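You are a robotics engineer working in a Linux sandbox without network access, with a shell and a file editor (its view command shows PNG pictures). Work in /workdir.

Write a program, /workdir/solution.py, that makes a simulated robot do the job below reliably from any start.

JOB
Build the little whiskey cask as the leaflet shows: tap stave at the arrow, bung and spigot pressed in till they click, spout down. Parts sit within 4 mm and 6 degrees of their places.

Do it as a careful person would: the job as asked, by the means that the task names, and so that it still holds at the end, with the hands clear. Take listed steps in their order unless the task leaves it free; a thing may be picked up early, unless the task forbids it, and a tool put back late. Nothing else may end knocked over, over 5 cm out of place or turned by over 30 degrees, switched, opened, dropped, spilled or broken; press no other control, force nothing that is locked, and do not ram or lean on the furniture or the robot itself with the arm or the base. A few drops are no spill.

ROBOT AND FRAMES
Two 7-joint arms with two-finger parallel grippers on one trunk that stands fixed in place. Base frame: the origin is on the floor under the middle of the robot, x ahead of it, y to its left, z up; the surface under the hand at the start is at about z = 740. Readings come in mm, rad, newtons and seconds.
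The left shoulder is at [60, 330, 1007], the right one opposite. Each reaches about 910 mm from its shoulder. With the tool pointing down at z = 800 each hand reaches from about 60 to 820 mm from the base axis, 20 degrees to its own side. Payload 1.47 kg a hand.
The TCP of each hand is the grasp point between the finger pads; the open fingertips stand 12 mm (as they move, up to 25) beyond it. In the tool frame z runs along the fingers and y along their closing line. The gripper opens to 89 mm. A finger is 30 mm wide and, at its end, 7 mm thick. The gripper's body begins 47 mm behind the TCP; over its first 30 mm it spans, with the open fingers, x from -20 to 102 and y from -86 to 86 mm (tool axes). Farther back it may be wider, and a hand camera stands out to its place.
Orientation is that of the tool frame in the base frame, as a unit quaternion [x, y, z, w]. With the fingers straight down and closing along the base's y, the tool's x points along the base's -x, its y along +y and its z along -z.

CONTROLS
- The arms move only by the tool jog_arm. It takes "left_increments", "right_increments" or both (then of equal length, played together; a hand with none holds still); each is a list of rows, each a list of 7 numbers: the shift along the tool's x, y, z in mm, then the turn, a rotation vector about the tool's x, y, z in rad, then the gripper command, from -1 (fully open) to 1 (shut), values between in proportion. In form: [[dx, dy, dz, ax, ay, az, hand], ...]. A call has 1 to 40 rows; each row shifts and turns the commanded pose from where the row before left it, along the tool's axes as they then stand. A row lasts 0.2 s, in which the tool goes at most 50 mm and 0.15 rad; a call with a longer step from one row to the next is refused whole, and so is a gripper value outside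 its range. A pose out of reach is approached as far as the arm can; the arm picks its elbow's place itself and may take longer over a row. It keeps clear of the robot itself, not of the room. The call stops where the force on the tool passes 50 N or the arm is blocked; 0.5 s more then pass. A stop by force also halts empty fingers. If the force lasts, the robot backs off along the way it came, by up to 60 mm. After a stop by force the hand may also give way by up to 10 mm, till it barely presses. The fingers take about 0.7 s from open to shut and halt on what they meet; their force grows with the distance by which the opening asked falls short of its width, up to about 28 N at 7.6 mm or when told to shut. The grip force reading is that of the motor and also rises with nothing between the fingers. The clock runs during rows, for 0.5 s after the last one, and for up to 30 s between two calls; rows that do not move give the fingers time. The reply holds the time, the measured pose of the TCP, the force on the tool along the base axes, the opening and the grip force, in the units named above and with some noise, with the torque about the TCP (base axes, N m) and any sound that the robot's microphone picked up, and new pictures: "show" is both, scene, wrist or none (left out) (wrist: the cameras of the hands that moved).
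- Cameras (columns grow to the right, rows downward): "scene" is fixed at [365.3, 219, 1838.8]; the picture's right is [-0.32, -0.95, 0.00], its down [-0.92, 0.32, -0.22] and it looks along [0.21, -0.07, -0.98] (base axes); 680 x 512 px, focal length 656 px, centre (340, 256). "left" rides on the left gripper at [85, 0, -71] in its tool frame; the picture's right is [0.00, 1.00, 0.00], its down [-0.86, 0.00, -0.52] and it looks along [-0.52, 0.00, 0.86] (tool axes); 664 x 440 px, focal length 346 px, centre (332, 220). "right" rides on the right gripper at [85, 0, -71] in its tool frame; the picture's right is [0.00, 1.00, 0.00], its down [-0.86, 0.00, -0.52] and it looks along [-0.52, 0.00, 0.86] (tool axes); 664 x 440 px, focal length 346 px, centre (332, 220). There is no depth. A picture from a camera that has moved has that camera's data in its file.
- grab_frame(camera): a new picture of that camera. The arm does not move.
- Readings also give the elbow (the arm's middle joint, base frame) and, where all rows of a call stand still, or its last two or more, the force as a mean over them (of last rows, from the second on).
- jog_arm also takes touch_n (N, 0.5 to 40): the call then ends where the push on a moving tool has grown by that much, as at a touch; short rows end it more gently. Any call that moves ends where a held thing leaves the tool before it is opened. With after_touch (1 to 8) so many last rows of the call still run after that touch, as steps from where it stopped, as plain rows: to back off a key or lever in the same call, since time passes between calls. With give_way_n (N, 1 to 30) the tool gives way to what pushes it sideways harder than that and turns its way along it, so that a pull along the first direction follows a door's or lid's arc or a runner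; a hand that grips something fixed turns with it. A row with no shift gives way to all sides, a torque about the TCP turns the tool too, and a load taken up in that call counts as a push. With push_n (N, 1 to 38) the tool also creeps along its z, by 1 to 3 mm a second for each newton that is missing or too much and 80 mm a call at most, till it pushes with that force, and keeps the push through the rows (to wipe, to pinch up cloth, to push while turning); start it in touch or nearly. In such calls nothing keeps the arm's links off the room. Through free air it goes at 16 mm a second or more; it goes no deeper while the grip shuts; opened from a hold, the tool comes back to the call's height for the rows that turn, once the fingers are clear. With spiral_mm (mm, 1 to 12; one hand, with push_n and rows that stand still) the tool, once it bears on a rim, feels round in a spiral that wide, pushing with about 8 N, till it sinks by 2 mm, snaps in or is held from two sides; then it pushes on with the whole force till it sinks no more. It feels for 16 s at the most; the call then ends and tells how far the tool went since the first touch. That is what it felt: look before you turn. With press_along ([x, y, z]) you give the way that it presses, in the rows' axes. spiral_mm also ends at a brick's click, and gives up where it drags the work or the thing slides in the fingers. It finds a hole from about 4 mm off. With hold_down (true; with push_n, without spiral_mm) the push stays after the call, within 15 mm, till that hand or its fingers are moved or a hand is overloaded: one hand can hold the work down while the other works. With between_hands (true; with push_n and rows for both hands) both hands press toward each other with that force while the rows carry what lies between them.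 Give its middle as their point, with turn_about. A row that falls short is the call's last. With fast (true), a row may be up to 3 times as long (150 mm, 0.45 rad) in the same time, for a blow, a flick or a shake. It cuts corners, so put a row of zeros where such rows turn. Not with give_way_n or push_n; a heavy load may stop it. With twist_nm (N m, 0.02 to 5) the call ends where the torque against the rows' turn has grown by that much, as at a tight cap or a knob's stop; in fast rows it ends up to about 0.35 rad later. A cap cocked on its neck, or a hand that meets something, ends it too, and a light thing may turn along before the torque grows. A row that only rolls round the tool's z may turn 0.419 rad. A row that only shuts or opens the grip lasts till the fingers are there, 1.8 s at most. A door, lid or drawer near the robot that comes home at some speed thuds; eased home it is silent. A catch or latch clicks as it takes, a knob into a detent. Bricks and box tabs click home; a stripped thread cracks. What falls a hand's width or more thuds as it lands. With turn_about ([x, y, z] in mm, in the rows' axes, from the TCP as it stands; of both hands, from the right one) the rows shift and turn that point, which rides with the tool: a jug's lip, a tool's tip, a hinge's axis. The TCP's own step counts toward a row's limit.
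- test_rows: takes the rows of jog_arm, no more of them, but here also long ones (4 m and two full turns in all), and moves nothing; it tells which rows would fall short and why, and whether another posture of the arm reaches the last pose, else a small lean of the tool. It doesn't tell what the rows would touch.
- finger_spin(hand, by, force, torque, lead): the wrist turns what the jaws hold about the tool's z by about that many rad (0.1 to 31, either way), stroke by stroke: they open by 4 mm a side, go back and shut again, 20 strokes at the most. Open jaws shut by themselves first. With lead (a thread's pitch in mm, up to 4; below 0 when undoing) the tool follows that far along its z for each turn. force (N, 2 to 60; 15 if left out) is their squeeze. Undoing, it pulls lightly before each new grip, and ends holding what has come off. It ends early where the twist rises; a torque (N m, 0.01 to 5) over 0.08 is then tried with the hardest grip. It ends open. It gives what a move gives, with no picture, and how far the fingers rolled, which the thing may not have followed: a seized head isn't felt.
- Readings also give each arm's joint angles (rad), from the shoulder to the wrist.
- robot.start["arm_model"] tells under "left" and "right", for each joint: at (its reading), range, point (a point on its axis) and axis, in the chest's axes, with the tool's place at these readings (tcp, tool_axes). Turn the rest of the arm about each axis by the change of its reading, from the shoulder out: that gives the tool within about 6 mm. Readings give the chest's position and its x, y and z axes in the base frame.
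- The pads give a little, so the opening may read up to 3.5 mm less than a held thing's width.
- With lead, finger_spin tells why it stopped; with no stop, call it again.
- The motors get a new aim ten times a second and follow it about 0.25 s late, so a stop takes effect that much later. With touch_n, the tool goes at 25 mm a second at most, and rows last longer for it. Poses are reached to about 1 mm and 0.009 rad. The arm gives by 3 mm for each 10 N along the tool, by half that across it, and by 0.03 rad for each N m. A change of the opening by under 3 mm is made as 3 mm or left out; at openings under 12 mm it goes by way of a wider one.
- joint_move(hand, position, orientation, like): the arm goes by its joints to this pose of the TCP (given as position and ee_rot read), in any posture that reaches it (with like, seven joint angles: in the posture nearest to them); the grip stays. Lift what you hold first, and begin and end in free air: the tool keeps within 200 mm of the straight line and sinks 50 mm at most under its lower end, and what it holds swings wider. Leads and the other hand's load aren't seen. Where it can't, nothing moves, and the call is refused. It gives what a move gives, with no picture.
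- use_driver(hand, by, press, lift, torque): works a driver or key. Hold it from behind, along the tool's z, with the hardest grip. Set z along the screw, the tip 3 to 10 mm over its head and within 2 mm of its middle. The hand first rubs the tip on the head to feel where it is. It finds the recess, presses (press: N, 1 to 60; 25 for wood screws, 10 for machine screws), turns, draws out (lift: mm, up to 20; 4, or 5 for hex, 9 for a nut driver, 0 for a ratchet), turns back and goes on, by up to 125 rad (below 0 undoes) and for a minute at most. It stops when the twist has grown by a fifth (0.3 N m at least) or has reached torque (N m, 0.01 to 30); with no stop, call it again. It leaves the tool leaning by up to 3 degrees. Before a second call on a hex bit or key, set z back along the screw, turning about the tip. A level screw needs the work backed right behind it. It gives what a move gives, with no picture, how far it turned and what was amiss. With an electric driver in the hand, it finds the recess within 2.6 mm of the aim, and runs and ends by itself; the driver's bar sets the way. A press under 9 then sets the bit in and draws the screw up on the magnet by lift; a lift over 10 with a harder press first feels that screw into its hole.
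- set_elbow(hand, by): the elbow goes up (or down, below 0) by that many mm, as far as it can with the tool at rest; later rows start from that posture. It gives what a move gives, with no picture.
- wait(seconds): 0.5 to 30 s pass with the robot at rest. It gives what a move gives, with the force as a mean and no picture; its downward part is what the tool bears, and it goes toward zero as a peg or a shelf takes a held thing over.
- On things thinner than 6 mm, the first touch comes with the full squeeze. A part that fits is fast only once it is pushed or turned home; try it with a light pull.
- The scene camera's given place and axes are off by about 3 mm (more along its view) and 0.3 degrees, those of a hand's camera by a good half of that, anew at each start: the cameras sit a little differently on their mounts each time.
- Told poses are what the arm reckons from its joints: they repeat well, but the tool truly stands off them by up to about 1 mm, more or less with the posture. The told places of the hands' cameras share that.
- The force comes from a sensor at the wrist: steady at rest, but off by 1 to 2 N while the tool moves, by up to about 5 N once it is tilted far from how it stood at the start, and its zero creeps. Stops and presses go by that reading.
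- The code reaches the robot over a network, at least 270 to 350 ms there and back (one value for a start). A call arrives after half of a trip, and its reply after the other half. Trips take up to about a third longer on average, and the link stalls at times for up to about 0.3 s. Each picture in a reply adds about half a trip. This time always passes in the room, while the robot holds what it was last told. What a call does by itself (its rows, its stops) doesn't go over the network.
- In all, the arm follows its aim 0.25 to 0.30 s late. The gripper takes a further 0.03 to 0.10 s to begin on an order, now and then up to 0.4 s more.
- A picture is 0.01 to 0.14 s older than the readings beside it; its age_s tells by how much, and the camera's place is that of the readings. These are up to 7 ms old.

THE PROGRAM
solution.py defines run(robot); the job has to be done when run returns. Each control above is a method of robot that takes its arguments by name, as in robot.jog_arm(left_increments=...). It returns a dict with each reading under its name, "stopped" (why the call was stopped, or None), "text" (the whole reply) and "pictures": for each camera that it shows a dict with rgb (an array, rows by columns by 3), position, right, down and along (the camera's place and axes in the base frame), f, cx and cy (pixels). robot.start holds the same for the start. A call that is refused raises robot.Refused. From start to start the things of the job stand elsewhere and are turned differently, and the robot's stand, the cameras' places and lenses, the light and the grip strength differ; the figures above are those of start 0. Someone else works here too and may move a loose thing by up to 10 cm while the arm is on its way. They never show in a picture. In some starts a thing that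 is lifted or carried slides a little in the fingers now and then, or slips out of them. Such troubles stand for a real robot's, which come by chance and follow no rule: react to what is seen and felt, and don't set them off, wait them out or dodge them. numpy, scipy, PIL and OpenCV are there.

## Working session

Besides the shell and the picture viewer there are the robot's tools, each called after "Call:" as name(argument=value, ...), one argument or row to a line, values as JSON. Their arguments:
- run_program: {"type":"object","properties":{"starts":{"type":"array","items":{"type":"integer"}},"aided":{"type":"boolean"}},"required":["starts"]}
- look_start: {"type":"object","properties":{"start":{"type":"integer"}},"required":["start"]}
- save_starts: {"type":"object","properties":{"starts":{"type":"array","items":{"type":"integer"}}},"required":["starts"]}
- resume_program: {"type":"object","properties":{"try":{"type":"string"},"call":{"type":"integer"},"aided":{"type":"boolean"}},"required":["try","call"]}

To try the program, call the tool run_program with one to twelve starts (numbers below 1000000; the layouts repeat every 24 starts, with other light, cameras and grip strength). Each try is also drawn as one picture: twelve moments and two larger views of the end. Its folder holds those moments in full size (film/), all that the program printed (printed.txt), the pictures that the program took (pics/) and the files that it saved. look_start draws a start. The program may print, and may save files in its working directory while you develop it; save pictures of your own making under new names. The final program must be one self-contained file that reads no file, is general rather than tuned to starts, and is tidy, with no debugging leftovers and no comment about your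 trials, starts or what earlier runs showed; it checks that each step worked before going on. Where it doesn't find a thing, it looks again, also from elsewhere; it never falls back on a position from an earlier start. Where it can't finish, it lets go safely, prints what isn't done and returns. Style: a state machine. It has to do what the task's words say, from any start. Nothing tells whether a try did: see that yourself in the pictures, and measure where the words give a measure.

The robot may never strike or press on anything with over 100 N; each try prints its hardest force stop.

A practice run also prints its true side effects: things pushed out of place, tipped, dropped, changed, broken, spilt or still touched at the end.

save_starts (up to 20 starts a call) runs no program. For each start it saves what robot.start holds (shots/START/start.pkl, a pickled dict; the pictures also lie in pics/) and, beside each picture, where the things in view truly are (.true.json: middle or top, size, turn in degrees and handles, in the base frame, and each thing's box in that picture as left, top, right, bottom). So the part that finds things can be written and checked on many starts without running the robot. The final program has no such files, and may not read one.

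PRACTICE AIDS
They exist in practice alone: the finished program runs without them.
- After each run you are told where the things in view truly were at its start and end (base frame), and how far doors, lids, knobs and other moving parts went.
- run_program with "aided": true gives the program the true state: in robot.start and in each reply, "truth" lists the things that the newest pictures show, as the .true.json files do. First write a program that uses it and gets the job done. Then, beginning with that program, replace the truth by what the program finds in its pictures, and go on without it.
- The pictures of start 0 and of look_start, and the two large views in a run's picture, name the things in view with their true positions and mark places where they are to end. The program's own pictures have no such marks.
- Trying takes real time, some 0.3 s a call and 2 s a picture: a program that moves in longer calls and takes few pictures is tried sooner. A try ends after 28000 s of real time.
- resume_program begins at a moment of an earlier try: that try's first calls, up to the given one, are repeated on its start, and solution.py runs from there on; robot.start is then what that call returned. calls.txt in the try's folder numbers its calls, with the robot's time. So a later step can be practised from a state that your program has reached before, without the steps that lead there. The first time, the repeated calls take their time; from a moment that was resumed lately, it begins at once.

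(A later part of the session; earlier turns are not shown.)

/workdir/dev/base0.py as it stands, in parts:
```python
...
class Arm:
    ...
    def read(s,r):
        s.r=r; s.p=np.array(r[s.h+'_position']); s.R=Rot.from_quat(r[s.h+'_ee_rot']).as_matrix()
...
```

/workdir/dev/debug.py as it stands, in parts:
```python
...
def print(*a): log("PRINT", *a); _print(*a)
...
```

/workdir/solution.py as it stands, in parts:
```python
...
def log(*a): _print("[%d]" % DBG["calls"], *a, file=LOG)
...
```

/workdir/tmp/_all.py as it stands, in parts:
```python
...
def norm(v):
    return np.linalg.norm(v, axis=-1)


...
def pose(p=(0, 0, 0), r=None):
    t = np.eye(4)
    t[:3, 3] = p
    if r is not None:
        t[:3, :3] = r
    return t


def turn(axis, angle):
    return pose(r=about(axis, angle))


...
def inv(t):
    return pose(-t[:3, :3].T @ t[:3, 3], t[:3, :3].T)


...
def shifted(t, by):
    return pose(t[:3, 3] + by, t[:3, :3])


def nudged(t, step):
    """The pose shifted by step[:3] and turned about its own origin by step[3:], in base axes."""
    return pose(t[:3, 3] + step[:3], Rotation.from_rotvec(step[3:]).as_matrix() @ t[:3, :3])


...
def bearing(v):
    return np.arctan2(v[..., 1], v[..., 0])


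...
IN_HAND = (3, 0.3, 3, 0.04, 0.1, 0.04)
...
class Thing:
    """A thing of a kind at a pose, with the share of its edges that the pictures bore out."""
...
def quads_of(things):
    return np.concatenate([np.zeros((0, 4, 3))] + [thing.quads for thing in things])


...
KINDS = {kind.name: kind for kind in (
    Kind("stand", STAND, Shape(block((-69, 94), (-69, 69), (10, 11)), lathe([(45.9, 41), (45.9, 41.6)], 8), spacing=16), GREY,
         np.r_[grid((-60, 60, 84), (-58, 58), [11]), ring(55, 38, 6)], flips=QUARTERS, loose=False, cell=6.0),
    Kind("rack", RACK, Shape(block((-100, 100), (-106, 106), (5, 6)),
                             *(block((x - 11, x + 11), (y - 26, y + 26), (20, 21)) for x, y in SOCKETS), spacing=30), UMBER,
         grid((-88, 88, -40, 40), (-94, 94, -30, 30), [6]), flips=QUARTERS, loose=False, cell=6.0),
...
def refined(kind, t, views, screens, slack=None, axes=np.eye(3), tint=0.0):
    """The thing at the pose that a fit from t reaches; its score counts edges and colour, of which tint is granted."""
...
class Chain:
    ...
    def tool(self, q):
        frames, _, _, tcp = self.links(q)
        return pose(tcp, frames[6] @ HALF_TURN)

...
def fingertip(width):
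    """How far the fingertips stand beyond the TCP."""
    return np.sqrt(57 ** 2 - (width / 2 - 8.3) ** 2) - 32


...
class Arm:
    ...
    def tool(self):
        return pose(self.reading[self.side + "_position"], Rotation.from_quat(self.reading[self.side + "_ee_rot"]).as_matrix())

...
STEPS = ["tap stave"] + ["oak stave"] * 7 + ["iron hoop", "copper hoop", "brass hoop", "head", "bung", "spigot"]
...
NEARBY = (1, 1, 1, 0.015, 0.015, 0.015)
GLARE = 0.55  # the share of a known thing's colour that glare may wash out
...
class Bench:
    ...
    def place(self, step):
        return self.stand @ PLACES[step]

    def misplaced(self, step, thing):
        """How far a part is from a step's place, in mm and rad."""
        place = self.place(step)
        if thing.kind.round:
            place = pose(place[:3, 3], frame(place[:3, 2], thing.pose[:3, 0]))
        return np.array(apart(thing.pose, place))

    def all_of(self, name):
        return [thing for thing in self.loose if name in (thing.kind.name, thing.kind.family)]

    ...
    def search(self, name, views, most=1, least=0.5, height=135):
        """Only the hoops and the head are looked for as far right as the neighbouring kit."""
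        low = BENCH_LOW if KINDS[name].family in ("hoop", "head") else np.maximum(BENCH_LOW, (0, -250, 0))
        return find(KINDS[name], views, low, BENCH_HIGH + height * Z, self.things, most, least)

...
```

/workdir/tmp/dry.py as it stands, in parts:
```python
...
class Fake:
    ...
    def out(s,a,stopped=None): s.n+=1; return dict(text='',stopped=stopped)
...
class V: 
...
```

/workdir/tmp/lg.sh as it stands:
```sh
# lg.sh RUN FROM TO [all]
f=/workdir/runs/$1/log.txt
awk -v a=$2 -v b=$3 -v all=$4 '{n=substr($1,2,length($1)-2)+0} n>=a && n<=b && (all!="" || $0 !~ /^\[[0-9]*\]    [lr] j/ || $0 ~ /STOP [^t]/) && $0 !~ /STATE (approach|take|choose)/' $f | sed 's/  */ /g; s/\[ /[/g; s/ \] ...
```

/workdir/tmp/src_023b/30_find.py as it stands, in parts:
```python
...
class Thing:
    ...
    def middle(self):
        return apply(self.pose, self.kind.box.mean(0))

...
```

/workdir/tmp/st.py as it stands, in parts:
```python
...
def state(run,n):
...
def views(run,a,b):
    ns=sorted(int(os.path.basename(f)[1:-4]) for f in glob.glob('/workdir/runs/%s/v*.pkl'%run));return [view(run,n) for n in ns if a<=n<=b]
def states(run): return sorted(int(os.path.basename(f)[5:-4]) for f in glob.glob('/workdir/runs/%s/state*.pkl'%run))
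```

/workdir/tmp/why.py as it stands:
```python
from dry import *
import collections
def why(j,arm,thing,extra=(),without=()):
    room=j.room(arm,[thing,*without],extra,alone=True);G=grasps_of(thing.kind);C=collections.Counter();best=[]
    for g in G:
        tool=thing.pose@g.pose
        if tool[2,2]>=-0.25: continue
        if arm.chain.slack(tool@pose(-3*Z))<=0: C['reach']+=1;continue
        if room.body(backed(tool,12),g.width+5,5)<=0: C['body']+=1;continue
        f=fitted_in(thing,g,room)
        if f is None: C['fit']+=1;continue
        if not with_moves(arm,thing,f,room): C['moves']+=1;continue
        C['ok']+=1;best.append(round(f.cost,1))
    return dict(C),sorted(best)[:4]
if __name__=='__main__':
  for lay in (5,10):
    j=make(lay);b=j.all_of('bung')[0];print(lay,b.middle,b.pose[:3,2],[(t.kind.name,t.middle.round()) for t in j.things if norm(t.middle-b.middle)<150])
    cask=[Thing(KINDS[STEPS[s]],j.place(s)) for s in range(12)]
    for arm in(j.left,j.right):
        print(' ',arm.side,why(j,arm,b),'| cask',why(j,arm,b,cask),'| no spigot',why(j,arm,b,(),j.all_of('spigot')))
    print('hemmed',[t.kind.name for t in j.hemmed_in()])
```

View /workdir/tmp/a.png

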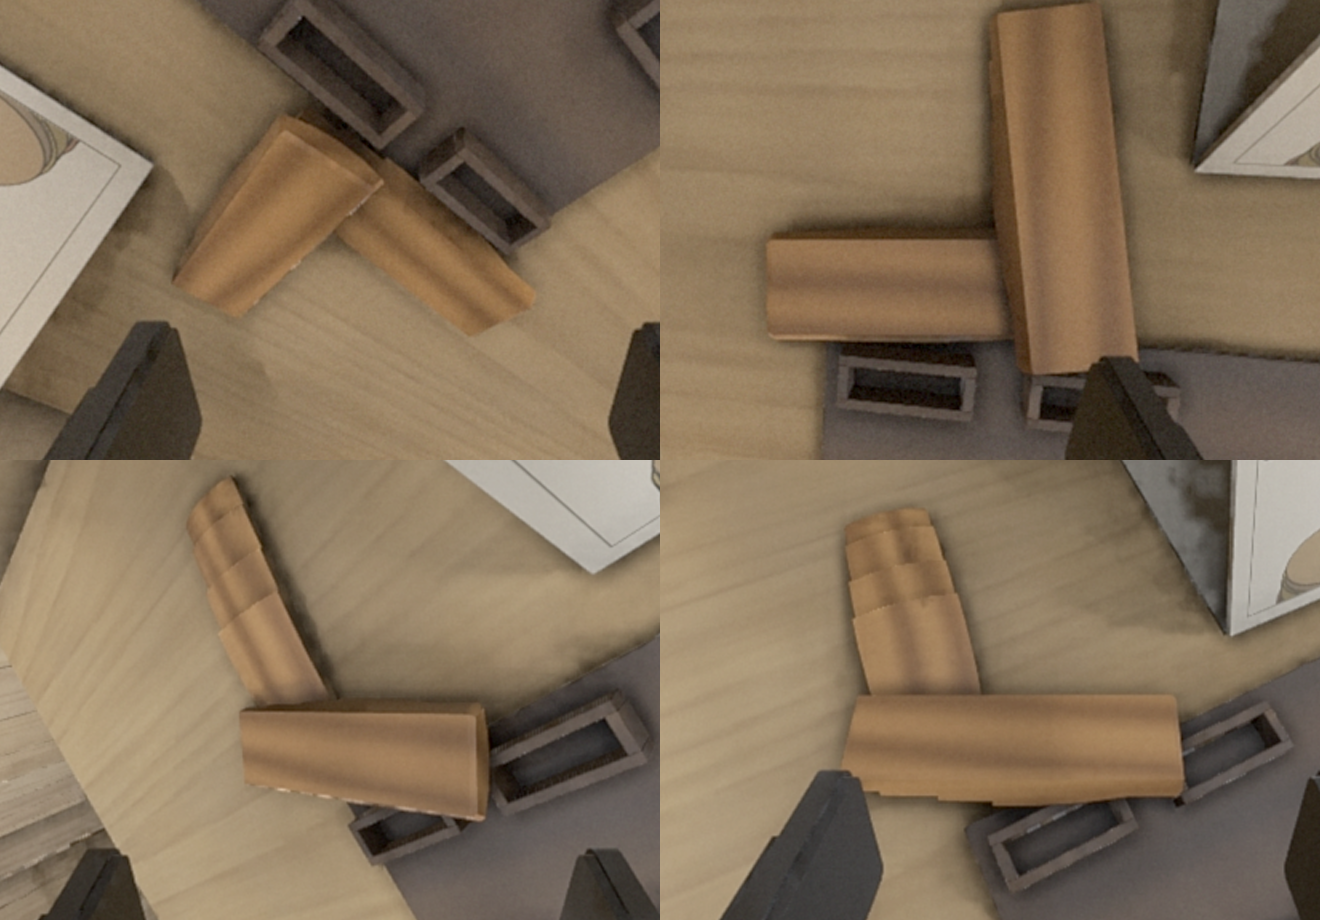

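```bash
cd /workdir/tmp; cat > t5.py <<'P'
from st import *
from why import why
for r in sorted(glob.glob('/workdir/runs/02[34]_*')):
    run=os.path.basename(r);j,_=state(run,states(run)[0]);L=j.fixed['leaflet'];R=j.fixed['rack']
    print(run[-3:],L.pose[:2,3].round(),'%.0f'%np.degrees(bearing(L.pose[:3,0])),'%.2f'%L.score,'rack',R.pose[:2,3].round(),end=' | ' if int(run[-3:])%2 else '\n')
run='024_start378';n=[s for s in states(run) if s<446][-1];j,_=state(run,n)
for t in j.all_of('stave'): print(t.middle.round(),t.pose[:3,2],t.pose[:3,1],why(j,j.left,t))
P
python3 t5.py; sed -n 1,43p ../src/30_find.py; sed -n 104,142p ../src/30_find.py; sed -n 52,71p ../src/10_shapes.py
```

```text
336 [909. 110.] 0 0.84 rack [611. 373.]
338 [911.  60.] 0 0.71 rack [651. 284.]
341 [914.  63.] 0 0.73 rack [666. 327.] | 343 [911.  59.] -0 0.82 rack [573. 316.] | 346 [919.  81.] 1 0.79 rack [651. 285.]
347 [916. 173.] 1 0.85 rack [649. 387.] | 349 [917.  22.] 1 0.69 rack [651. 236.] | 352 [910.  60.] 0 0.72 rack [649. 284.]
363 [915.  73.] -1 0.80 rack [650. 286.] | 364 [918.  28.] 0 0.84 rack [526. 328.]
368 [910.  10.] 0 0.82 rack [650. 235.]
369 [915.  68.] 1 0.79 rack [651. 286.] | 372 [917.  72.] 0 0.85 rack [650. 284.]
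374 [915.  91.] -1 0.83 rack [650. 286.]
376 [909.  52.] 0 0.70 rack [649. 286.]
377 [911.  59.] -0 0.75 rack [650. 285.] | 378 [959. 110.] -0 0.86 rack [737. 353.]
383 [911. 179.] -0 0.62 rack [649. 335.] | [853. 430. 759.] [ 0.42  0.9  -0.08] [-0.2   0.01 -0.98] ({'reach': 176}, [])
[923. 451. 750.] [ 0.99 -0.12 -0.01] [0.02 0.04 1.  ] ({'reach': 160, 'body': 13, 'fit': 3}, [])
# ---------------------------------------------------------------- finding things

ANY = (-9, 9)
OAK = ((0.055, 0.5), (-0.08, 9), ANY)
PALE_OAK = ((0.035, 0.25), (-0.1, 0.25), ANY)
GREY = ((-9, -0.06), (-9, -0.15), (-9, 1.6))
UMBER = ((-0.11, 0.14), (-9, -0.07), (-9, 1.6))
PAPER = ((-9, -0.04), (-9, -0.1), (0.6, 9))
IRON = ((-9, 0.08), (-9, 0.15), ANY, (-9, 0.8))
COPPER = ((0.15, 9), (0.03, 9), ANY)
BRASS = ((-0.1, 0.3), (0.22, 9), ANY)
BOSS_BRASS = ((-0.1, 0.3), (0.4, 9), ANY)
LABEL = ((-0.2, 0.3), (0.12, 9), ANY)
WALNUT = ((0.04, 0.4), (-9, -0.02), ANY)
QUARTERS = [turn(2, k * np.pi / 2) for k in range(4)]


class Kind:
    """What a thing looks like: its shape, a rough outline for searching, and points of its core with their colour.

    rests are the poses in which it stands on the bench; a loose thing may also lie any other way.
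    """

    def __init__(self, name, shape, rough, colour, core, rests=(SAME,), flips=(SAME,), loose=True, cell=4.0):
        self.name, self.shape, self.rough, self.colour = name, shape, rough, colour
        self.core, self.rests, self.flips = np.array(core, np.float32), np.array(rests), flips
        self.loose, self.cell = loose, cell
        self.family = name.split()[-1]
        self.round = self.family in ("hoop", "head", "bung")
        self.slack = FREE if loose else FLAT
        self.box = np.array([shape.corners.min(0), shape.corners.max(0)])
        self.size = norm(self.box[1] - self.box[0])

    def skin(self):
        """Points all over the surface, closely enough spaced to keep a finger clear of it."""
        return surface_points(self.shape.quads, 2.0 if self.size < 400 else 7.0)

    def dots(self):
        """Fewer of them, enough for the gripper's body and the arm."""
        return thinned(self.skin, 6.0)

    return Kind(name, shape, Shape(block((-20.5, 20.5), (-7.5, 3.5), (-62.5, 62.5)), spacing=18), OAK,
                grid((-13, 13), [-2], (-54, 54, 0, -27, 27)),
                rests=[pose(8.5 * Z, about(0, np.pi / 2)), pose(6 * Z, about(0, -np.pi / 2)), pose(65 * Z)],
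                flips=(SAME, turn(1, np.pi), pose(-4 * Y) @ turn(2, np.pi), pose(-4 * Y) @ turn(0, np.pi)))


KINDS = {kind.name: kind for kind in (
    Kind("stand", STAND, Shape(block((-69, 94), (-69, 69), (10, 11)), lathe([(45.9, 41), (45.9, 41.6)], 8), spacing=16), GREY,
         np.r_[grid((-60, 60, 84), (-58, 58), [11]), ring(55, 38, 6)], flips=QUARTERS, loose=False, cell=6.0),
    Kind("rack", RACK, Shape(block((-100, 100), (-106, 106), (5, 6)),
                             *(block((x - 11, x + 11), (y - 26, y + 26), (20, 21)) for x, y in SOCKETS), spacing=30), UMBER,
         grid((-88, 88, -40, 40), (-94, 94, -30, 30), [6]), flips=QUARTERS, loose=False, cell=6.0),
    Kind("holder", HOLDER, Shape(block((-29.5, 29.5), (-49.5, 49.5), (4, 5)), lathe([(8.5, 21), (8.5, 22)], 8) - 28 * Y, spacing=10),
         UMBER, grid((-23, 23), (-43, 43, 0), [5]), flips=(SAME, turn(2, np.pi)), loose=False),
    Kind("leaflet", LEAFLET, LEAFLET, PAPER,
         [(-96 + 0.581 * (z - 4), y, z) for z in (9, 70, 130) for y in (-204, 204, 0)], loose=False, cell=6.0),
    stave_kind("oak stave", STAVE),
    stave_kind("tap stave", TAP_STAVE),
    hoop_kind("iron hoop", 60.5, IRON),
    hoop_kind("copper hoop", 57.8, COPPER),
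    hoop_kind("brass hoop", 55.2, BRASS),
    Kind("head", HEAD, Shape(lathe([(52.4, 9), (52.4, 14), (15.9, 14), (15.9, 28.3), (8, 28.3), (8, 25)], 12), spacing=27), PALE_OAK,
         np.r_[ring(43, 11, 8), ring(13, 12, 3)], rests=[SAME, pose(28.3 * Z, about(0, np.pi))], flips=(SAME, pose(22 * Z) @ turn(0, np.pi))),
    Kind("bung", BUNG, Shape(lathe([(7.4, -13.5), (7.4, 0), (11.7, 0), (11.7, 14)], 8), spacing=7), WALNUT,
         np.r_[ring(8, 4, 3), ring(-8, 10, 3)],
         rests=[pose(11.7 * Z, about(0, np.pi / 2)), pose(15 * Z, about(0, np.pi)), pose(22 * Z)],
         flips=(SAME, turn(0, np.pi), pose(14 * Z) @ turn(0, np.pi)), cell=2.5),
    Kind("spigot", SPIGOT, Shape(block((-27, 0), (-7.3, 7.3), (-7.2, 7.2)), block((0, 17), (-3.6, 3.6), (-3.6, 3.6)),
                                 block((-26, -5), (-2.7, 2.7), (14, 21)), spacing=7), BRASS,
         [(-22, 0, 0), (12, 0, 0), (-5, 4, -2), (-5, -4, -2), (-20, 4, -2), (-20, -4, -2)],
         rests=[pose(35 * Z), pose(7.8 * Z, about(0, np.pi / 2)), pose(7.8 * Z, about(0, -np.pi / 2))],
         flips=[turn(0, k * np.pi / 2) for k in range(4)], cell=2.5),
)}


class Hull:
    """The cells of a box that have the kind's colour in all views in which no known stave hides them."""

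    def __init__(self, kind, views, low, high, known=(), crowded=False):
    levels = [(np.sin(a), z[0] + r - r * np.cos(a)) for a in slopes]
    levels += [(np.sin(a), z[1] - r + r * np.cos(a)) for a in slopes[::-1]]
    return np.array([core + around * r * out + Z * height for out, height in levels])


def lathe(profile, sides=32):
    """A round solid from (radius, height) pairs; a profile that closes on itself makes a ring."""
    around = heading((np.arange(sides) + 0.5) * 2 * np.pi / sides)
    return np.array([around * radius + Z * height for radius, height in profile])


def stave_rings():
    """A stave about its middle: x across it, y out of the cask, z from its foot to its top."""
    profile = [(0, 11.7), (17.4, 12.1), (50.4, 17), (69.3, 17.2), (69.3, 14.8), (89.8, 14.2), (89.8, 11.9),
               (111, 11.2), (111, 9.4), (125, 8.4)]
    arc = heading(np.pi / 2 + np.linspace(-1, 1, 5) * np.pi / 8)
    inner = [(-17.4, APOTHEM, 0), (17.4, APOTHEM, 0)]
    return np.array([np.r_[inner, arc * (APOTHEM + thick)] + (0, -APOTHEM - 8.5, z - 62.5) for z, thick in profile])
```

```bash
cd /workdir; for a in "293 301" "393 401" "471 480" "509 520"; do W=150 bash tmp/lg.sh 024_start363 $a all | grep -v STATE | sed 's/ F \[.*\] t [0-9.]*//' | tr '\n' ';' | sed 's/l jog_ //g' | cut -c1-900; echo; echo; done; grep -h -A12 "TAKE.*stave.*tilt \(8[0-9]\|9[0-9]\) .*final 0" runs/02[2-4]_*/log.txt >/dev/null; python3 - <<'P'
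import re,glob
rows=[]
for f in sorted(glob.glob('/workdir/runs/02[2-4]_*/log.txt')):
    L=open(f).read().split('\n')
    for i,l in enumerate(L):
        m=re.search(r'TAKE (\w+) (\w+ stave) .* tilt (\d+) cost (\S+) final (\d) width (\S+) open (\S+) at \[(.*?)\] way \[(.*?)\] down (\d+)',l)
        if m:
            res='ok'
            for k in L[i+1:i+70]:
                if 'STATE choose' in k or 'STATE survey' in k: break
                if 'PRINT' in k: res=k.split('PRINT ')[1].replace('the oak stave ','').replace('the tap stave ','')[:26];break
            way=[float(x) for x in m[9].split()]
            rows.append((('final' if m[5]=='1' else 'faces' if float(m[6])<30 else 'edges-stand' if int(m[3])<30 else 'edges-cvxdown' if way[1]>0 else 'edges-cvxup'),float(m[4]),res))
import collections
for kind in sorted({r[0] for r in rows}):
    for lo,hi in((0,5),(5,7),(7,10),(10,99)):
        c=collections.Counter(r[2] for r in rows if r[0]==kind and lo<=r[1]<hi)
        if c: print(kind,lo,hi,dict(c))
P
```

```text
[293] l join 0 [771.7 431.7 843.3] w 88.5;[294] refit oak stave True 0.63 [786.4 401.8 750.4] tilt 90.7 [0. 0.2 -0. 0.8 0.6 -0.] ERR [0.4 -0.2 0.4];[294] TAKE left oak stave [786. 402. 750.] tilt 91 cost 12.7 final 0 width 39.3 open 55.3 at [0. -26.8 7.5] way [0. 0.94 0.34] down 25;[295] 1 [772.4 429.9 844.1] w 55.2;[296] 1 [772.4 430. 844.2] w 55.2;[297] 2 [783.7 418.6 809.] w 55.2;[298] 8 T [795.1 408.4 776.6] w 55.2;[298] feel left 0.4;[299] 1 [794.8 408.6 776.3] w 42.3;[300] 1 [794.9 408.5 776.3] w 54.9;[300] PRINT take: the oak stave isn't between the fingers as it should be;[301] 9 [771.3 431.4 842.9] w 54.9;


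[393] l join 0 [772. 428.7 844.2] w 88.8;[394] refit oak stave True 0.60 [786.1 402.4 750.2] tilt 90.4 [0.1 1.1 -0.1 0.7 0. 0.2] ERR [0.1 0.4 0.2];[394] recheck oak stave True [768. 321. 750.] [0.8 0.7 0.1 -0.2 0.5 0.6];[394] TAKE left oak stave [786. 402. 750.] tilt 90 cost 12.3 final 0 width 39.3 open 55.3 at [0. -26.3 7.7] way [0. 0.94 0.34] down 24;[395] 1 [771.7 429.3 843.7] w 54.9;[396] 1 [771.7 429.3 843.7] w 54.9;[397] 2 [784.1 418.1 808.7] w 54.9;[398] 8 T [795.4 408.2 775.9] w 54.9;[398] feel left 0.0;[399] 1 [795.2 408.4 775.8] w 42.0;[400] 1 [795.2 408.4 775.8] w 55.7;[400] PRINT take: the oak stave isn't between the fingers as it should be;[401] 9 [770.7 429.3 842.8] w 55.7;


[471] l join 0 [793.2 424.5 843.3] w 88.8;[472] refit oak stave True 0.61 [786.4 404.1 749.9] tilt 90.1 [-0. 0.1 0. -0.3 -0.1 -0.] ERR [0.4 0.1 -0.1];[472] TAKE left oak stave [786. 404. 750.] tilt 90 cost 12.8 final 0 width 40.3 open 56.3 at [0. -25.5 30.] way [0. 0.94 0.34] down 24;[473] 1 [793.2 424.2 843.5] w 56.0;[474] 1 [793.2 424.2 843.5] w 56.0;[475] 2 [806.3 415.3 807.6] w 56.0;[476] 1 [806. 415.4 807.7] w 56.0;[477] 1 [806.1 415.5 807.8] w 56.0;[478] 8 T [817.4 406.1 775.] w 56.0;[478] feel left 0.0;[479] 1 [817.1 406.6 777.5] w 38.4;[480] 6 [816.6 406.2 791.6] w 0.0 STOP the held thing left the tool; the commanded pose is now the ;[480] PRINT take: the oak stave slipped out of the left hand;


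[509] 8 [790.9 408.1 840.9] w 88.8;[510] refit oak stave True 0.65 [783.5 401.5 748.5] tilt 89.7 [0. 0.6 -0.1 0.1 -0.5 -0.2] ERR [0.5 0.5 0.5];[510] TAKE left oak stave [784. 401. 749.] tilt 90 cost 10.9 final 0 width 43.1 open 59.1 at [0. -22. 31.3] way [0. 0.94 0.34] down 21;[511] 1 [790.3 408.7 841.] w 58.8;[512] 1 [790.3 408.7 840.9] w 58.8;[513] 2 [803.3 402.4 804.3] w 58.8;[514] 8 T [814.4 396. 770.5] w 58.8;[514] feel left -0.3;[515] 1 [814.6 396.6 771.2] w 42.8;[516] 6 [814.2 396.7 795.5] w 42.8;[517] 2 [813.6 397.3 844.3] w 42.8;[518] l join 0 [403.8 253. 815.7] w 42.8;[519] r join 0 [521.9 -149.5 952.1] w 88.8;


edges-cvxdown 0 5 {'ok': 53, "take: doesn't come free": 1, "set_down: didn't stay as i": 1, "take: isn't between the fi": 1, 'set_down: slipped out of t': 1, 'take: the fingers met some': 1}
edges-cvxdown 5 7 {'ok': 31, 'take: the fingers met some': 3, 'take: slipped out of the l': 1, "set_down: didn't stay as i": 1, "take: doesn't come free": 2, 'set_down: slipped out of t': 2}
edges-cvxdown 7 10 {"set_down: didn't stay as i": 4, 'ok': 28, 'set_down: slipped out of t': 1, 'take: slipped out of the l': 4, "set_down: can't be made ou": 2, "take: doesn't come free": 5, 'seek oak stave': 1, "take: isn't between the fi": 1}
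edges-cvxdown 10 99 {'take: slipped out of the l': 6, 'ok': 10, "take: isn't between the fi": 5, "set_down: didn't stay as i": 1, "take: doesn't come free": 1, 'seek oak stave': 1}
edges-cvxup 0 5 {'ok': 17, "take: doesn't come free": 1}
edges-cvxup 5 7 {"set_down: the stand isn't ": 1, 'ok': 7, 'take: slipped out of the l': 1}
edges-cvxup 7 10 {'ok': 7, "take: doesn't come free": 7}
edges-cvxup 10 99 {'ok': 1}
edges-stand 0 5 {'ok': 3, "take: doesn't come free": 1}
faces 0 5 {'ok': 9, "set_down: the stand isn't ": 1, "set_down: didn't stay as i": 1}
faces 5 7 {'ok': 2}
final 0 5 {'ok': 177, "set_stave: doesn't go in": 3, 'set_stave: the stave met s': 9, 'take: slipped out of the l': 5, "take: doesn't come free": 1, 'set_stave: slipped out of ': 2, 'set_stave: the stand has m': 1, "set_stave: isn't in its pl": 5}
```

```bash
cd /workdir; W=150 bash tmp/lg.sh 024_start369 412 456 | grep -v "hoop\|head\|bung\|spigot\|holder\|rack\|leaflet" | cut -c1-140; ls runs/024_start369/d42[0-9]*; W=150 bash tmp/lg.sh 024_start383 85 126 | grep -v "hoop\|head\|bung\|spigot\|holder\|rack\|leaflet" | cut -c1-140 | head -14; for r in 374 372; do grep -B9 "set_stave: the oak stave \(isn't in\|doesn't go\)" runs/024_start$r/log.txt | sed 's/  */ /g; s/\[ /[/g' | cut -c1-130; done
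```

```text
[412] load 0.60 [-2.1 0.2 -0. -0.5 0.4 1.4] ERR [1.9 2.1 -0.4]
[415] feel left 0.0
[417] load 0.54 [-2.6 0.1 3.5 0.2 -2.7 -0.5] ERR [-0.7 2.8 -3.9]
[417] sighted True [0.8 0.5 -0.1 0. -0. 0.5]
[421] feel left 0.1
[422] feel left 15.0
[423] l jog_ 4 [579.2 102.3 886.6] w 11.5 F [-0.2 -0.1 -0.1] t 771.8 STOP it sank and bears again, or is held from two sides; the comm the l
[427] refit oak stave True 0.53 [576.8 107.4 825.5] tilt 5.9 [-2.8 1.1 2.8 -1.5 6. -0.5] ERR [-4.2 1.4 -0.5]
[427] CONFIRM 6 BAD ERR [-0. 1.4 0.5] stand ERR [1.4 0.5 -0.2]
[427] PRINT set_stave: the oak stave isn't in its place
[427] STATE recover built 6 real 1109
[427] STATE survey built 6 real 1109
[452] missing [] strays 0
[452] stand 0.57 [561. 58. 761.] tilt 0
[452] oak stave 0.69 [762. 303. 762.] tilt 111
[452] oak stave 0.62 [582. 108. 809.] tilt 180
[452] tap stave 0.57 [522. 64. 826.] tilt 0
[452] oak stave 0.60 [533. 26. 826.] tilt 0
[452] oak stave 0.59 [567. 6. 827.] tilt 0
[452] oak stave 0.53 [605. 16. 827.] tilt 0
[452] oak stave 0.59 [624. 50. 826.] tilt 0
[452] oak stave 0.59 [615. 87. 826.] tilt 0
[456] refit oak stave True 0.70 [762.5 303.5 761.8] tilt 110.6 [0.3 0.5 -0. -0.3 -0.1 0.1] ERR [1.5 1.5 0.8]
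[456] TAKE left oak stave [763. 304. 762.] tilt 111 cost 8.4 final 0 width 43.2 open 59.2 at [0. -19.6 -36.1] way [0. 0.77 0.64] down 20
runs/024_start369/d427_refit.jpg
[88] feel left 0.6
[90] load 0.58 [-0.4 0.1 -0.1 0.2 0.1 -0.8] ERR [-1.5 0.9 -0.2]
[90] sighted True [0.4 0.5 -0. -0. -0. -0.1]
[94] feel left -1.3
[95] feel left 16.0
[96] l jog_ 4 [599.1 141.1 887.2] w 11.5 F [-0.4 -0.2 0.6] t 202.5 STOP it sank and bears again, or is held from two sides; the comm the lef
[100] refit oak stave True 0.54 [598.7 138.1 824.9] tilt 4.5 [-4.1 -2.1 -2.3 -3.4 2.3 7.] ERR [-1.3 -1.9 -1.1]
[100] CONFIRM 1 BAD ERR [-0.7 0. 0.5] stand ERR [-1.1 0.7 -0.2]
[100] PRINT set_stave: the oak stave isn't in its place
[100] STATE recover built 1 real 453
[100] STATE survey built 1 real 453
[125] missing ['oak stave'] strays 11464
[125] stand 0.57 [573. 106. 761.] tilt 0
[125] oak stave 0.71 [647. 263. 808.] tilt 0
[383] l jog_ 1 [657.3 100.3 919.6] w 11.7 F [0.4 2.7 0.1] t 694.5
[384] l jog_ 3 T [655.2 98.8 919.6] w 11.7 F [1.1 2.7 0.2] t 696.0
[384] feel left 1.8
[385] l jog_ 12 T [653.3 96.3 900.2] w 11.7 F [0.8 0.6 0.6] t 699.7 STOP touch
[385] feel left 3.3
[386] l jog_ 1 [653.3 95.6 900.1] w 21.3 F [0.5 -0.5 0.7] t 701.0
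[387] l jog_ 5 [648.2 103.4 949.1] w 21.3 F [0.7 -0.5 0.3] t 702.9
[389] refit oak stave True 0.40 [659.7 92.1 838.5] tilt 3.7 [0.3 0.1 9.9 -3.2 -1.4 3.5] ERR [-0.3 -1.9 -0.5]
[389] CONFIRM 5 BAD ERR [-1.2 -0.5 -12.5] stand ERR [-0.2 0.8 -0.2]
[389] PRINT set_stave: the oak stave isn't in its place
[167] sighted True [-0. -0.1 0. -0. 0. 0. ]
[168] l jog_ 1 [607.8 5.5 909.7] w 11.2 F [0.1 0.1 0. ] t 322.3
[169] l jog_ 1 [607.1 5.5 908.9] w 11.2 F [0.2 -0.1 -0.4] t 323.5
[170] l jog_ 1 [607.2 6. 908.6] w 11.2 F [0.2 0.1 0. ] t 324.6
[171] l jog_ 4 T [607.2 9.1 908.6] w 11.2 F [-0.1 -1.6 0.2] t 326.2
[171] feel left 1.4
[172] l jog_ 11 T [607.3 10.3 893.1] w 11.2 F [0.1 -0.3 0.7] t 329.2 STOP touch
[172] feel left 6.9
[173] l jog_ 4 [607. 10. 892.7] w 11.2 F [1.9 -0.1 6.4] t 346.7 the left tool went since the first touch=[-0.4, -0.7, -0.4]
[173] PRINT set_stave: the oak stave doesn't go in
```

```bash
cd /workdir
python3 - <<'P'
import cv2,numpy as np
a=cv2.imread('/workdir/runs/024_start369/d427_refit.jpg');b=cv2.imread('/workdir/runs/024_start383/d100_refit.jpg')
cv2.imwrite('/workdir/tmp/a.png',np.vstack([a,b]))
P
W=150 bash tmp/lg.sh 024_start369 418 426 all | cut -c1-120;  W=150 bash tmp/lg.sh 024_start383 91 99 all | cut -c1-120; W=150 bash tmp/lg.sh 024_start374 374 384 all | cut -c1-120
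```

```text
[418] l jog_ 1 [580.4 110.9 911.7] w 11.5 F [-0.1 -0.4 -1.] t 760.2
[419] l jog_ 1 [581.2 109.8 912.1] w 11.5 F [-0.3 -0.4 -1.] t 761.3
[420] l jog_ 1 [581.7 110.8 911.6] w 11.5 F [-0.2 -0.3 -0.9] t 762.4
[421] l jog_ 4 T [580.4 105.7 911.2] w 11.5 F [-1.2 1.4 -0.7] t 764.1
[421] feel left 0.1
[422] l jog_ 11 T [580.2 105.5 904.2] w 11.5 F [-0.1 -0.2 -0.6] t 766.3 STOP touch
[422] feel left 15.0
[423] l jog_ 4 [579.2 102.3 886.6] w 11.5 F [-0.2 -0.1 -0.1] t 771.8 STOP it sank and bears again, or is held from two s
[424] l jog_ 1 [579.1 102.4 886.6] w 21.3 F [-0.3 -0.3 -0.5] t 773.2
[425] l jog_ 5 [577.3 101.4 936.3] w 21.3 F [-0.2 -0.4 -0.5] t 775.1
[91] l jog_ 1 [599.5 145.1 907.9] w 11.5 F [-0.1 -0.2 0.1] t 192.0
[92] l jog_ 1 [599.6 145. 908.1] w 11.5 F [0.1 -0.1 0.] t 193.0
[93] l jog_ 1 [599.6 145.1 908.1] w 11.5 F [0. -0.2 -0.1] t 194.2
[94] l jog_ 4 T [595. 140.9 906.2] w 11.5 F [0.1 -0.1 -0.1] t 195.9
[94] feel left -1.3
[95] l jog_ 11 T [596.1 141.7 901.3] w 11.5 F [1.3 -0.1 0.7] t 197.9 STOP touch
[95] feel left 16.0
[96] l jog_ 4 [599.1 141.1 887.2] w 11.5 F [-0.4 -0.2 0.6] t 202.5 STOP it sank and bears again, or is held from two sid
[97] l jog_ 1 [599.1 141. 887.1] w 21.1 F [0. -0.2 0.4] t 203.8
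[98] l jog_ 5 [599.1 141.3 937.3] w 21.1 F [-0.2 -0.4 0.1] t 205.7
[375] load 0.65 [-0.7 0.4 0. -0.9 -0.2 1.] ERR [1.7 1.7 -0.3]
[376] l jog_ 1 [661.1 96.3 1037.4] w 11.7 F [0.6 0.1 0.] t 681.9
[377] l jog_ 1 [661.1 96.5 1037.] w 11.7 F [0.5 -0.5 -0.4] t 683.0
[378] l jog_ 26 T [660.4 95.6 909.1] w 11.7 F [0.2 -0.2 0.1] t 689.1
[378] feel left 0.2
[380] load 0.52 [-7.8 0.1 11.1 0.7 -10.4 -0.9] ERR [-3.4 8.5 -11.2]
[380] sighted True [0.6 0. -0. -0. -0. -0.2]
[381] l jog_ 4 [656.8 101. 919.5] w 11.7 F [0.4 2.1 -0.6] t 692.3
[382] l jog_ 1 [657.2 100.3 919.6] w 11.7 F [0. 2.3 0.3] t 693.4
[383] l jog_ 1 [657.3 100.3 919.6] w 11.7 F [0.4 2.7 0.1] t 694.5
[384] l jog_ 3 T [655.2 98.8 919.6] w 11.7 F [1.1 2.7 0.2] t 696.0
[384] feel left 1.8
```

View /workdir/tmp/a.png

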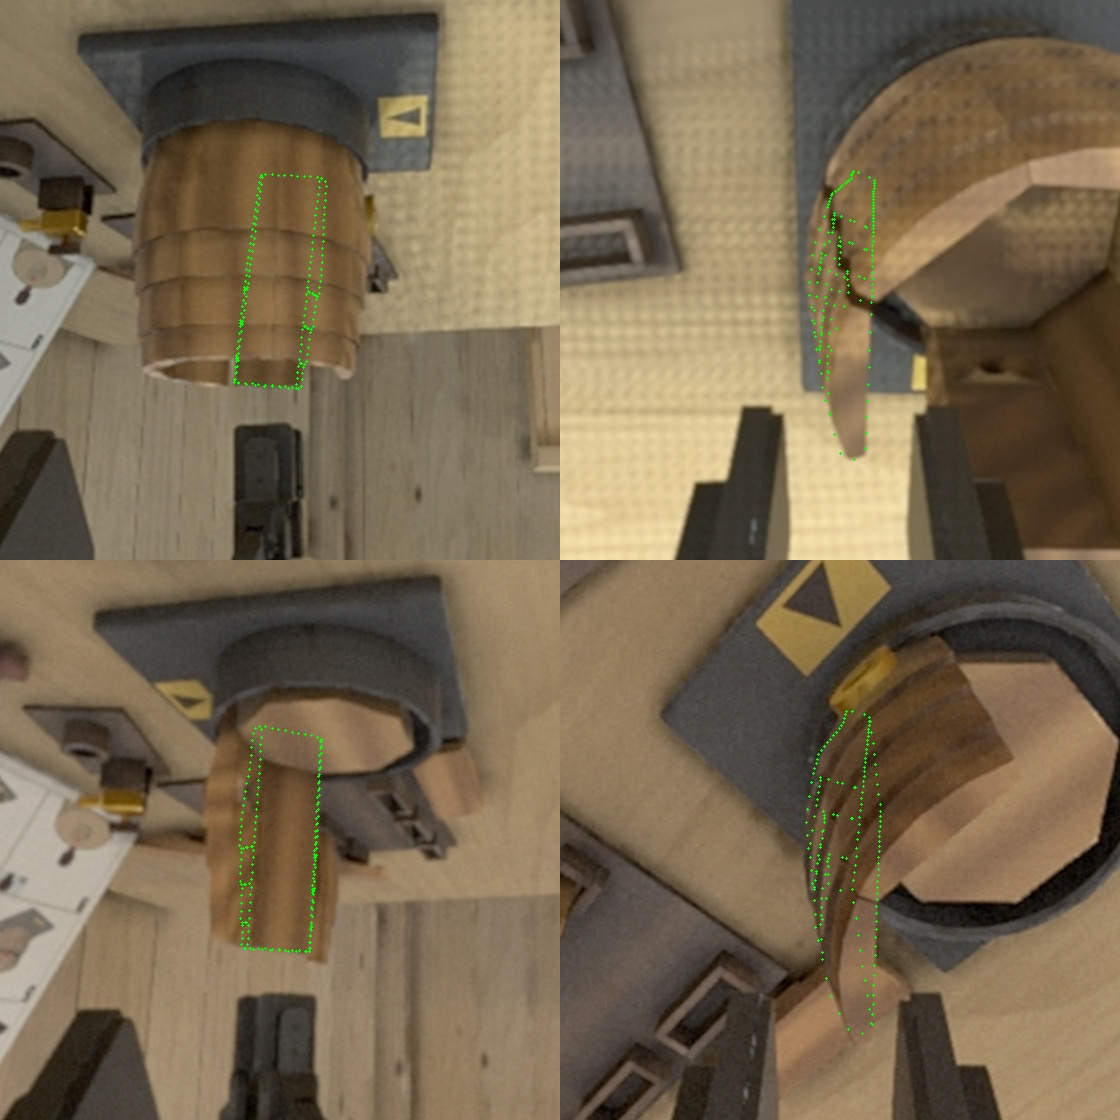

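```bash
cd /workdir; python3 - <<'P'
import re,glob,numpy as np
n=0
for f in sorted(glob.glob('/workdir/runs/02[2-4]_*/log.txt')):
    k=0;st=''
    for l in open(f):
        m=re.search(r'STATE (\w+)',l)
        if m: st=m[1];k=0
        m=re.search(r'^\[(\d+)\] load (\S+) \[(.*?)\] ERR \[(.*?)\]',l)
        if m:
            k+=1;n+=1;d=np.array(m[3].split(),float);e=np.array(m[4].split(),float)
            if st in('set_stave','set_down') and (np.linalg.norm(d[:3])>4.5 and (k>1 or np.linalg.norm(e)>3.5) or np.linalg.norm(e)>4.2) and np.linalg.norm(e)<60: print(f[-11:-8],m[1],st[4:],k,m[2],d.round().astype(int).tolist(),e.round().astype(int).tolist())
print(n)
P
sed -n '/^def refined/,/^def settled/p' src/30_find.py; grep -n "^IN_HAND\|^FREE\|^FLAT\|^PINNED" src/*.py; sed -n '/^def fit(/,/^def seen_f/p' src/20_view.py
```

```text
315 552 down 1 0.65 [-4, 0, 4, 0, 1, 0] [-1, 1, -4]
316 680 down 1 0.46 [0, 0, 10, -2, -7, -2] [-2, 8, -3]
316 685 down 2 0.49 [-1, 0, -2, 0, 4, -1] [-2, 6, -2]
319 209 down 1 0.44 [0, 0, -6, -3, 12, -1] [2, -10, 1]
319 213 down 2 0.52 [2, 0, -3, -3, 2, 0] [2, -12, -2]
336 489 down 2 0.50 [-1, 0, 0, 1, 0, 0] [0, -4, 2]
336 612 down 1 0.47 [0, 0, 4, 0, 0, -1] [-1, -4, 1]
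336 615 down 2 0.50 [0, 0, 0, 1, 1, 0] [-1, -4, 2]
341 87 down 1 0.46 [-4, 1, 13, -2, -8, 0] [-4, 15, -3]
341 90 down 2 0.54 [-1, 0, 0, 0, 2, 0] [-5, 15, -4]
341 242 stave 2 0.58 [-1, 0, 1, 0, 0, -1] [0, 4, -2]
341 276 down 1 0.66 [0, 0, 4, 1, 0, 0] [-2, 5, 1]
341 281 down 2 0.65 [0, 0, 1, 0, 1, 0] [-2, 6, 0]
343 81 stave 2 0.64 [0, 0, 5, 1, 0, -1] [2, -1, 0]
343 251 down 1 0.49 [-1, 0, 6, 1, -5, 0] [2, -7, -3]
343 256 down 2 0.46 [0, 0, 0, 0, 0, 0] [4, -7, -2]
347 459 down 1 0.00 [0, 0, 0, 0, 0, 0] [1, 5, 1]
349 289 stave 2 0.57 [-2, 0, 6, -1, -1, 1] [2, 3, 0]
349 1316 down 1 0.47 [-6, 0, 2, 0, -18, -1] [-1, 1, -4]
352 737 down 1 0.39 [-3, 0, 10, -2, -5, -1] [-1, -9, 2]
352 742 down 2 0.45 [-1, 0, 1, -1, 1, -1] [-1, -10, 3]
364 778 down 2 0.48 [-3, 0, 5, 0, -18, -1] [0, 5, -4]
368 100 stave 2 0.65 [0, 0, 6, -1, 0, 0] [0, -2, 0]
368 488 down 1 0.54 [-1, 0, 3, 1, 0, 0] [-1, 1, -4]
368 491 down 2 0.57 [0, 0, 1, 0, 1, 0] [-1, 1, -5]
369 417 stave 2 0.54 [-3, 0, 4, 0, -3, 0] [-1, 3, -4]
372 395 down 1 0.46 [-3, 0, 0, 2, 2, -1] [0, -3, 5]
372 400 down 2 0.43 [-1, 0, 0, 0, -1, -1] [-1, -3, 6]
374 380 stave 2 0.52 [-8, 0, 11, 1, -10, -1] [-3, 8, -11]
1061
def refined(kind, t, views, screens, slack=None, axes=np.eye(3), tint=0.0):
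    """The thing at the pose that a fit from t reaches; its score counts edges and colour, of which tint is granted."""
    views = [v for v in views if v.inside(v.project(apply(t, kind.core))).any()]
    fitted, share, total = fit(kind.shape, t, views, slack or kind.slack, screens=screens, axes=axes)
    thing = Thing(kind, fitted)
    height = apply(fitted, kind.shape.corners)[:, 2].min() - TABLE
    if height > -5:
        thing.score = share * total / (total + 15) * min(1, tint + 1.15 * colour_share(kind.colour, thing.core, views, screens))
        thing.pose = shifted(fitted, -height * Z) if height < 2 and slack is not IN_HAND else fitted
    return thing


def settled(kind, t, views, screens, tint=0.0):
src/20_view.py:167:FREE = (30, 30, 30, 0.5, 0.5, 0.5)
src/20_view.py:168:FLAT = (30, 30, 0.02, 1e-4, 1e-4, 0.5)
src/20_view.py:169:IN_HAND = (3, 0.3, 3, 0.04, 0.1, 0.04)
src/20_view.py:170:PINNED = (0.02, 0.02, 0.02, 1e-4, 1e-4, 1e-4)
def fit(shape, t, views, slack=FREE, reaches=(5, 3, 2, 1.2, 1), screens=None, axes=np.eye(3)):
    """Refines the shape's pose on the views' edges; slack is how far it may stray, along and about the axes.

    Gives the pose, the share of its shown edges that the pictures bear out, and how much of them shows.
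    """
    both = np.kron(np.eye(2), axes)
    prior = both @ np.diag(1 / np.square(slack)) @ both.T
    first, shown, shown_at = t, None, None
    for reach in reaches:
        if shown is None or np.dot(apart(t, shown_at), (1, 40)) > 5:
            shown, shown_at = [v.shown_edges(shape, t, screens) for v in views], t
        pulls = [(v, *v.pulls(shape, t, s, reach)) for v, s in zip(views, shown) if len(s[0])]
        if not pulls:
            return t, 0.0, 0.0
        parts = [(slope, miss, weights, slope[:, :3] @ v.doubt(t[:3, 3])) for v, slope, miss, weights in pulls]
        t = nudged(t, best_step(parts, prior, offset(t, first), reach))
    total = sum(s[1].sum() for s in shown)
    return t, sum(v.agreement(shape, t, s) for v, s in zip(views, shown)) / (total + 1e-6), total


def seen_fingers(views, tool):
```

```bash
cd /workdir/tmp; cat > t6.py <<'P'
from st import *
import re
cases=[]
for f in sorted(glob.glob('/workdir/runs/02[34]_*/log.txt')):
    k=0;st=''
    for l in open(f):
        m=re.search(r'STATE (\w+)',l)
        if m: st=m[1];k=0
        m=re.search(r'^\[(\d+)\] load (\S+) \[(.*?)\] ERR \[(.*?)\]',l)
        if m:
            k+=1;d=np.array(m[3].split(),float);e=np.array(m[4].split(),float)
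            if norm(d[:3])>4 and norm(e)<60 and st in('set_stave','set_down'): cases.append((f.split('/')[-2],int(m[1]),st,k,d,e))
for run,n,st,k,d,e in cases:
    j,_=state(run,[s for s in states(run) if s<n][-1]);V=views(run,n-1,n);v=V[-1];name,hp=v.d['held'];kind=KINDS[name];tool=v.d['tool']
    if kind.family!='stave': continue
    screens=quads_of(j.things);pads=pose(Z*(fingertip(v.d['width'])-12))
    base=refined(kind,tool@hp,V,screens,IN_HAND,tool[:3,:3],GLARE);T=[]
    got=Thing(kind,tool@nudged(hp,d*[1,1,1,1/57.3,1/57.3,1/57.3]));true=got.middle-e
    for angle,slide in itertools.product((0,0.1,-0.1,0.22,-0.22,0.4,-0.4),(0,5,11,18)):
        t=shifted(tool@pads@turn(1,angle)@inv(pads)@hp,-slide*Z);T.append(refined(kind,t,V,screens,IN_HAND,tool[:3,:3],GLARE))
    b=max(T,key=lambda t:t.score);c=min(T,key=lambda t:norm(t.middle-true))
    print(run[-3:],n,st[4:],k,'base %.2f e%.0f | best %.2f e%.0f | closest %.2f e%.0f'%(base.score,norm(base.middle-true),b.score,norm(b.middle-true),c.score,norm(c.middle-true)))
P
SEE=1 timeout 550 python3 t6.py
```

```text
336 484 down 1 base 0.50 e3 | best 0.50 e3 | closest 0.48 e2
336 612 down 1 base 0.47 e5 | best 0.47 e5 | closest 0.29 e3
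341 87 down 1 base 0.33 e5 | best 0.47 e21 | closest 0.25 e4
343 76 stave 1 base 0.48 e15 | best 0.75 e1 | closest 0.73 e1
343 81 stave 2 base 0.64 e2 | best 0.65 e2 | closest 0.62 e2
343 251 down 1 base 0.44 e10 | best 0.49 e7 | closest 0.32 e3
346 53 stave 1 base 0.49 e10 | best 0.68 e1 | closest 0.67 e1
347 122 stave 1 base 0.63 e1 | best 0.64 e1 | closest 0.64 e1
347 318 stave 1 base 0.56 e3 | best 0.59 e3 | closest 0.57 e3
347 425 down 1 base 0.65 e1 | best 0.66 e1 | closest 0.65 e1
349 289 stave 2 base 0.57 e4 | best 0.58 e4 | closest 0.45 e3
352 737 down 1 base 0.30 e4 | best 0.39 e10 | closest 0.30 e4
368 100 stave 2 base 0.65 e1 | best 0.66 e1 | closest 0.57 e1
369 417 stave 2 base 0.51 e3 | best 0.54 e5 | closest 0.51 e3
369 858 stave 1 base 0.50 e3 | best 0.50 e3 | closest 0.50 e3
372 182 stave 1 base 0.61 e1 | best 0.61 e1 | closest 0.61 e1
374 380 stave 2 base 0.49 e2 | best 0.52 e15 | closest 0.48 e2
374 634 down 1 base 0.57 e1 | best 0.62 e3 | closest 0.55 e1
376 154 stave 1 base 0.63 e2 | best 0.63 e2 | closest 0.61 e2
376 676 down 1 base 0.55 e2 | best 0.59 e3 | closest 0.55 e2
377 317 stave 1 base 0.66 e1 | best 0.66 e1 | closest 0.66 e1
383 170 down 1 base 0.57 e2 | best 0.58 e2 | closest 0.56 e2
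```

```bash
cd /workdir; grep -n "flips" src/*.py | grep -v "flips=" | cut -c1-160; sed -n '/^def likely_poses/,/^def refined/p' src/30_find.py; cd tmp; cat > t7.py <<'P'
from st import *
run='024_start383';n=states(run)[0];j,_=state(run,n);V=views(run,0,28);L=j.fixed['leaflet'];scr=j.screens(L)
for by in range(-120,41,10):
    t=refined(L.kind,L.pose@pose(by*Y),V,scr);print('%d:%.0f/%.2f'%(by,t.pose[1,3],t.score),end=' ')
print()
import re
for r in sorted(glob.glob('/workdir/runs/02[34]_*')):
    run=os.path.basename(r);S=states(run);out=[]
    for a,b in zip(S,S[1:]):
        j,st=state(run,a)
        if st=='survey' and j.due is not None and j.due>0 and len(out)<3:
            V=views(run,a+1,b);kind=KINDS[STEPS[j.due]];p=Thing(kind,j.place(j.due));j2,_=state(run,b)
            if len(V)<8: continue
            near=[t for t in j2.things if t.kind.family==kind.family and norm(t.middle-p.middle)<25]
            t=refined(kind,p.pose,V,j2.screens(*near),NEARBY)
            out.append('%d s%d %.2f(%.0f)%s'%(a,j.due,t.score,j.misplaced(j.due,t)[0],' near %.2f'%near[0].score if near else ''))
    print(run[-3:],' | '.join(out),flush=True)
P
SEE=1 timeout 560 python3 t7.py
```

```text
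src/30_find.py:26:        self.core, self.rests, self.flips = np.array(core, np.float32), np.array(rests), flips
src/30_find.py:310:    best = max((refined(kind, t @ flip, views, screens, tint=tint) for flip in kind.flips), key=lambda thing: thing.score)
src/30_find.py:316:        thing = refined(kind, best.pose @ kind.flips[k % len(kind.flips)] @ jolt, views, screens, tint=tint)
def likely_poses(kind, views, hull, random, most):
    """The poses that a random search and some hill climbing leave over, best first."""
    count = int(np.clip(len(hull.points) * 100, 6e4, 5e5))
    p, r, scores = (np.concatenate(parts) for parts in zip(*(seed_poses(kind, hull, random, count // 6) for _ in range(6))))
    if not len(p):
        return []
    k = best_apart(p, scores, kind.size / 10, 40, 8000)
    p, r, scores = p[k], r[k], merit(kind, p[k], r[k], views)
    freedom = np.array([1, 1, 1, 1, 1, 1] if kind.loose else [1, 1, 0, 0, 0, 1])
    for reach, kept in zip((4, 4, 3, 3, 2, 2, 1.5, 1.5, 1, 1), (300, 200, 150, 120, 100, 80, 70, 60, 60, 60)):
        k = best_apart(p, scores, kind.size / 8, 4, kept)
        p, r, scores = p[k], r[k], scores[k]
        steps = random.normal(size=(len(p), 14, 6)) * freedom * (random.random((len(p), 14, 6)) < 0.5)
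        steps *= reach * min(1, kind.size / 70) * np.r_[1, 1, 1, [3 / kind.size] * 3]
        steps[:, 0] = 0
        p = (p[:, None] + steps[..., :3]).reshape(-1, 3).astype(np.float32)
        r = (Rotation.from_rotvec(steps[..., 3:].reshape(-1, 3)).as_matrix() @ np.repeat(r, 14, 0)).astype(np.float32)
        scores = merit(kind, p, r, views)
        k = scores.reshape(-1, 14).argmax(1) + 14 * np.arange(len(p) // 14)
        p, r, scores = p[k], r[k], scores[k]
    poses = []
    for k in np.argsort(-scores):
        t = pose(p[k], Rotation.from_matrix(r[k]).as_matrix())
        if len(poses) < most and all(gap(kind, t, other) > kind.size / 15 for other in poses):
            poses.append(t)
    return poses


def gap(kind, a, b):
    """How far the kind's core at one pose is from its core at another, whichever way round."""
    return norm(apply(a, kind.core)[:, None] - apply(b, kind.core)).min(1).mean()


def colour_share(colour, points, views, screens):
    """The share of the points that show the colour where nothing hides them."""
    misfit = seen = 0.0
    for v in views:
        uv = v.project(points[~v.hidden(points, screens)])
        misfit += sample(v.misfit(colour), uv).sum()
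        seen += sample(v.open, uv).sum()
    return 1 - (misfit + 0.5) / (seen + 0.5)


def refined(kind, t, views, screens, slack=None, axes=np.eye(3), tint=0.0):
-120:43/0.16 -110:61/0.16 -100:69/0.37 -90:81/0.19 -80:96/0.33 -70:104/0.45 -60:122/0.37 -50:128/0.33 -40:129/0.30 -30:140/0.39 -20:156/0.35 -10:165/0.42 0:177/0.34 10:186/0.37 20:206/0.38 30:206/0.39 40:207/0.39 
336 181 s3 0.05(0) | 218 s3 0.08(1) | 345 s5 0.06(1)
338 760 s13 0.02(1)
341 96 s1 0.02(2) | 397 s5 0.05(1) | 501 s6 0.15(1)
343 162 s2 0.10(1) | 203 s2 0.06(1) | 264 s2 0.13(2)
346 155 s3 0.04(1) | 381 s6 0.12(0) | 419 s6 0.11(1)
347 361 s6 0.24(1) | 462 s6 0.14(1) | 550 s7 0.32(0)
349 402 s6 0.25(1) | 536 s7 0.19(1) | 639 s7 0.19(1)
352 457 s4 0.50(2) near 0.51 | 659 s5 0.07(2) | 749 s6 0.21(1)
363 301 s5 0.11(2) | 401 s6 0.03(1) | 441 s6 0.11(1)
364 686 s12 0.09(2) | 726 s12 0.02(1)
368 531 s7 0.12(0)
369 271 s5 0.13(1) | 427 s6 0.66(1) near 0.62 | 583 s6 0.65(1) near 0.62
372 209 s3 0.05(1) | 246 s3 0.12(1) | 513 s6 0.13(1)
374 389 s5 0.45(1) near 0.69 | 590 s7 0.20(1)
376 213 s3 0.05(1) | 561 s7 0.19(1) | 597 s7 0.17(1)
377 567 s11 0.42(2) | 622 s11 0.57(2) | 660 s11 0.68(3) near 0.70
378 457 s6 0.21(2) | 481 s6 0.08(1) | 504 s6 0.03(1)
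383 100 s1 0.54(1) | 298 s1 0.63(1) near 0.63 | 456 s6 0.07(1)
```

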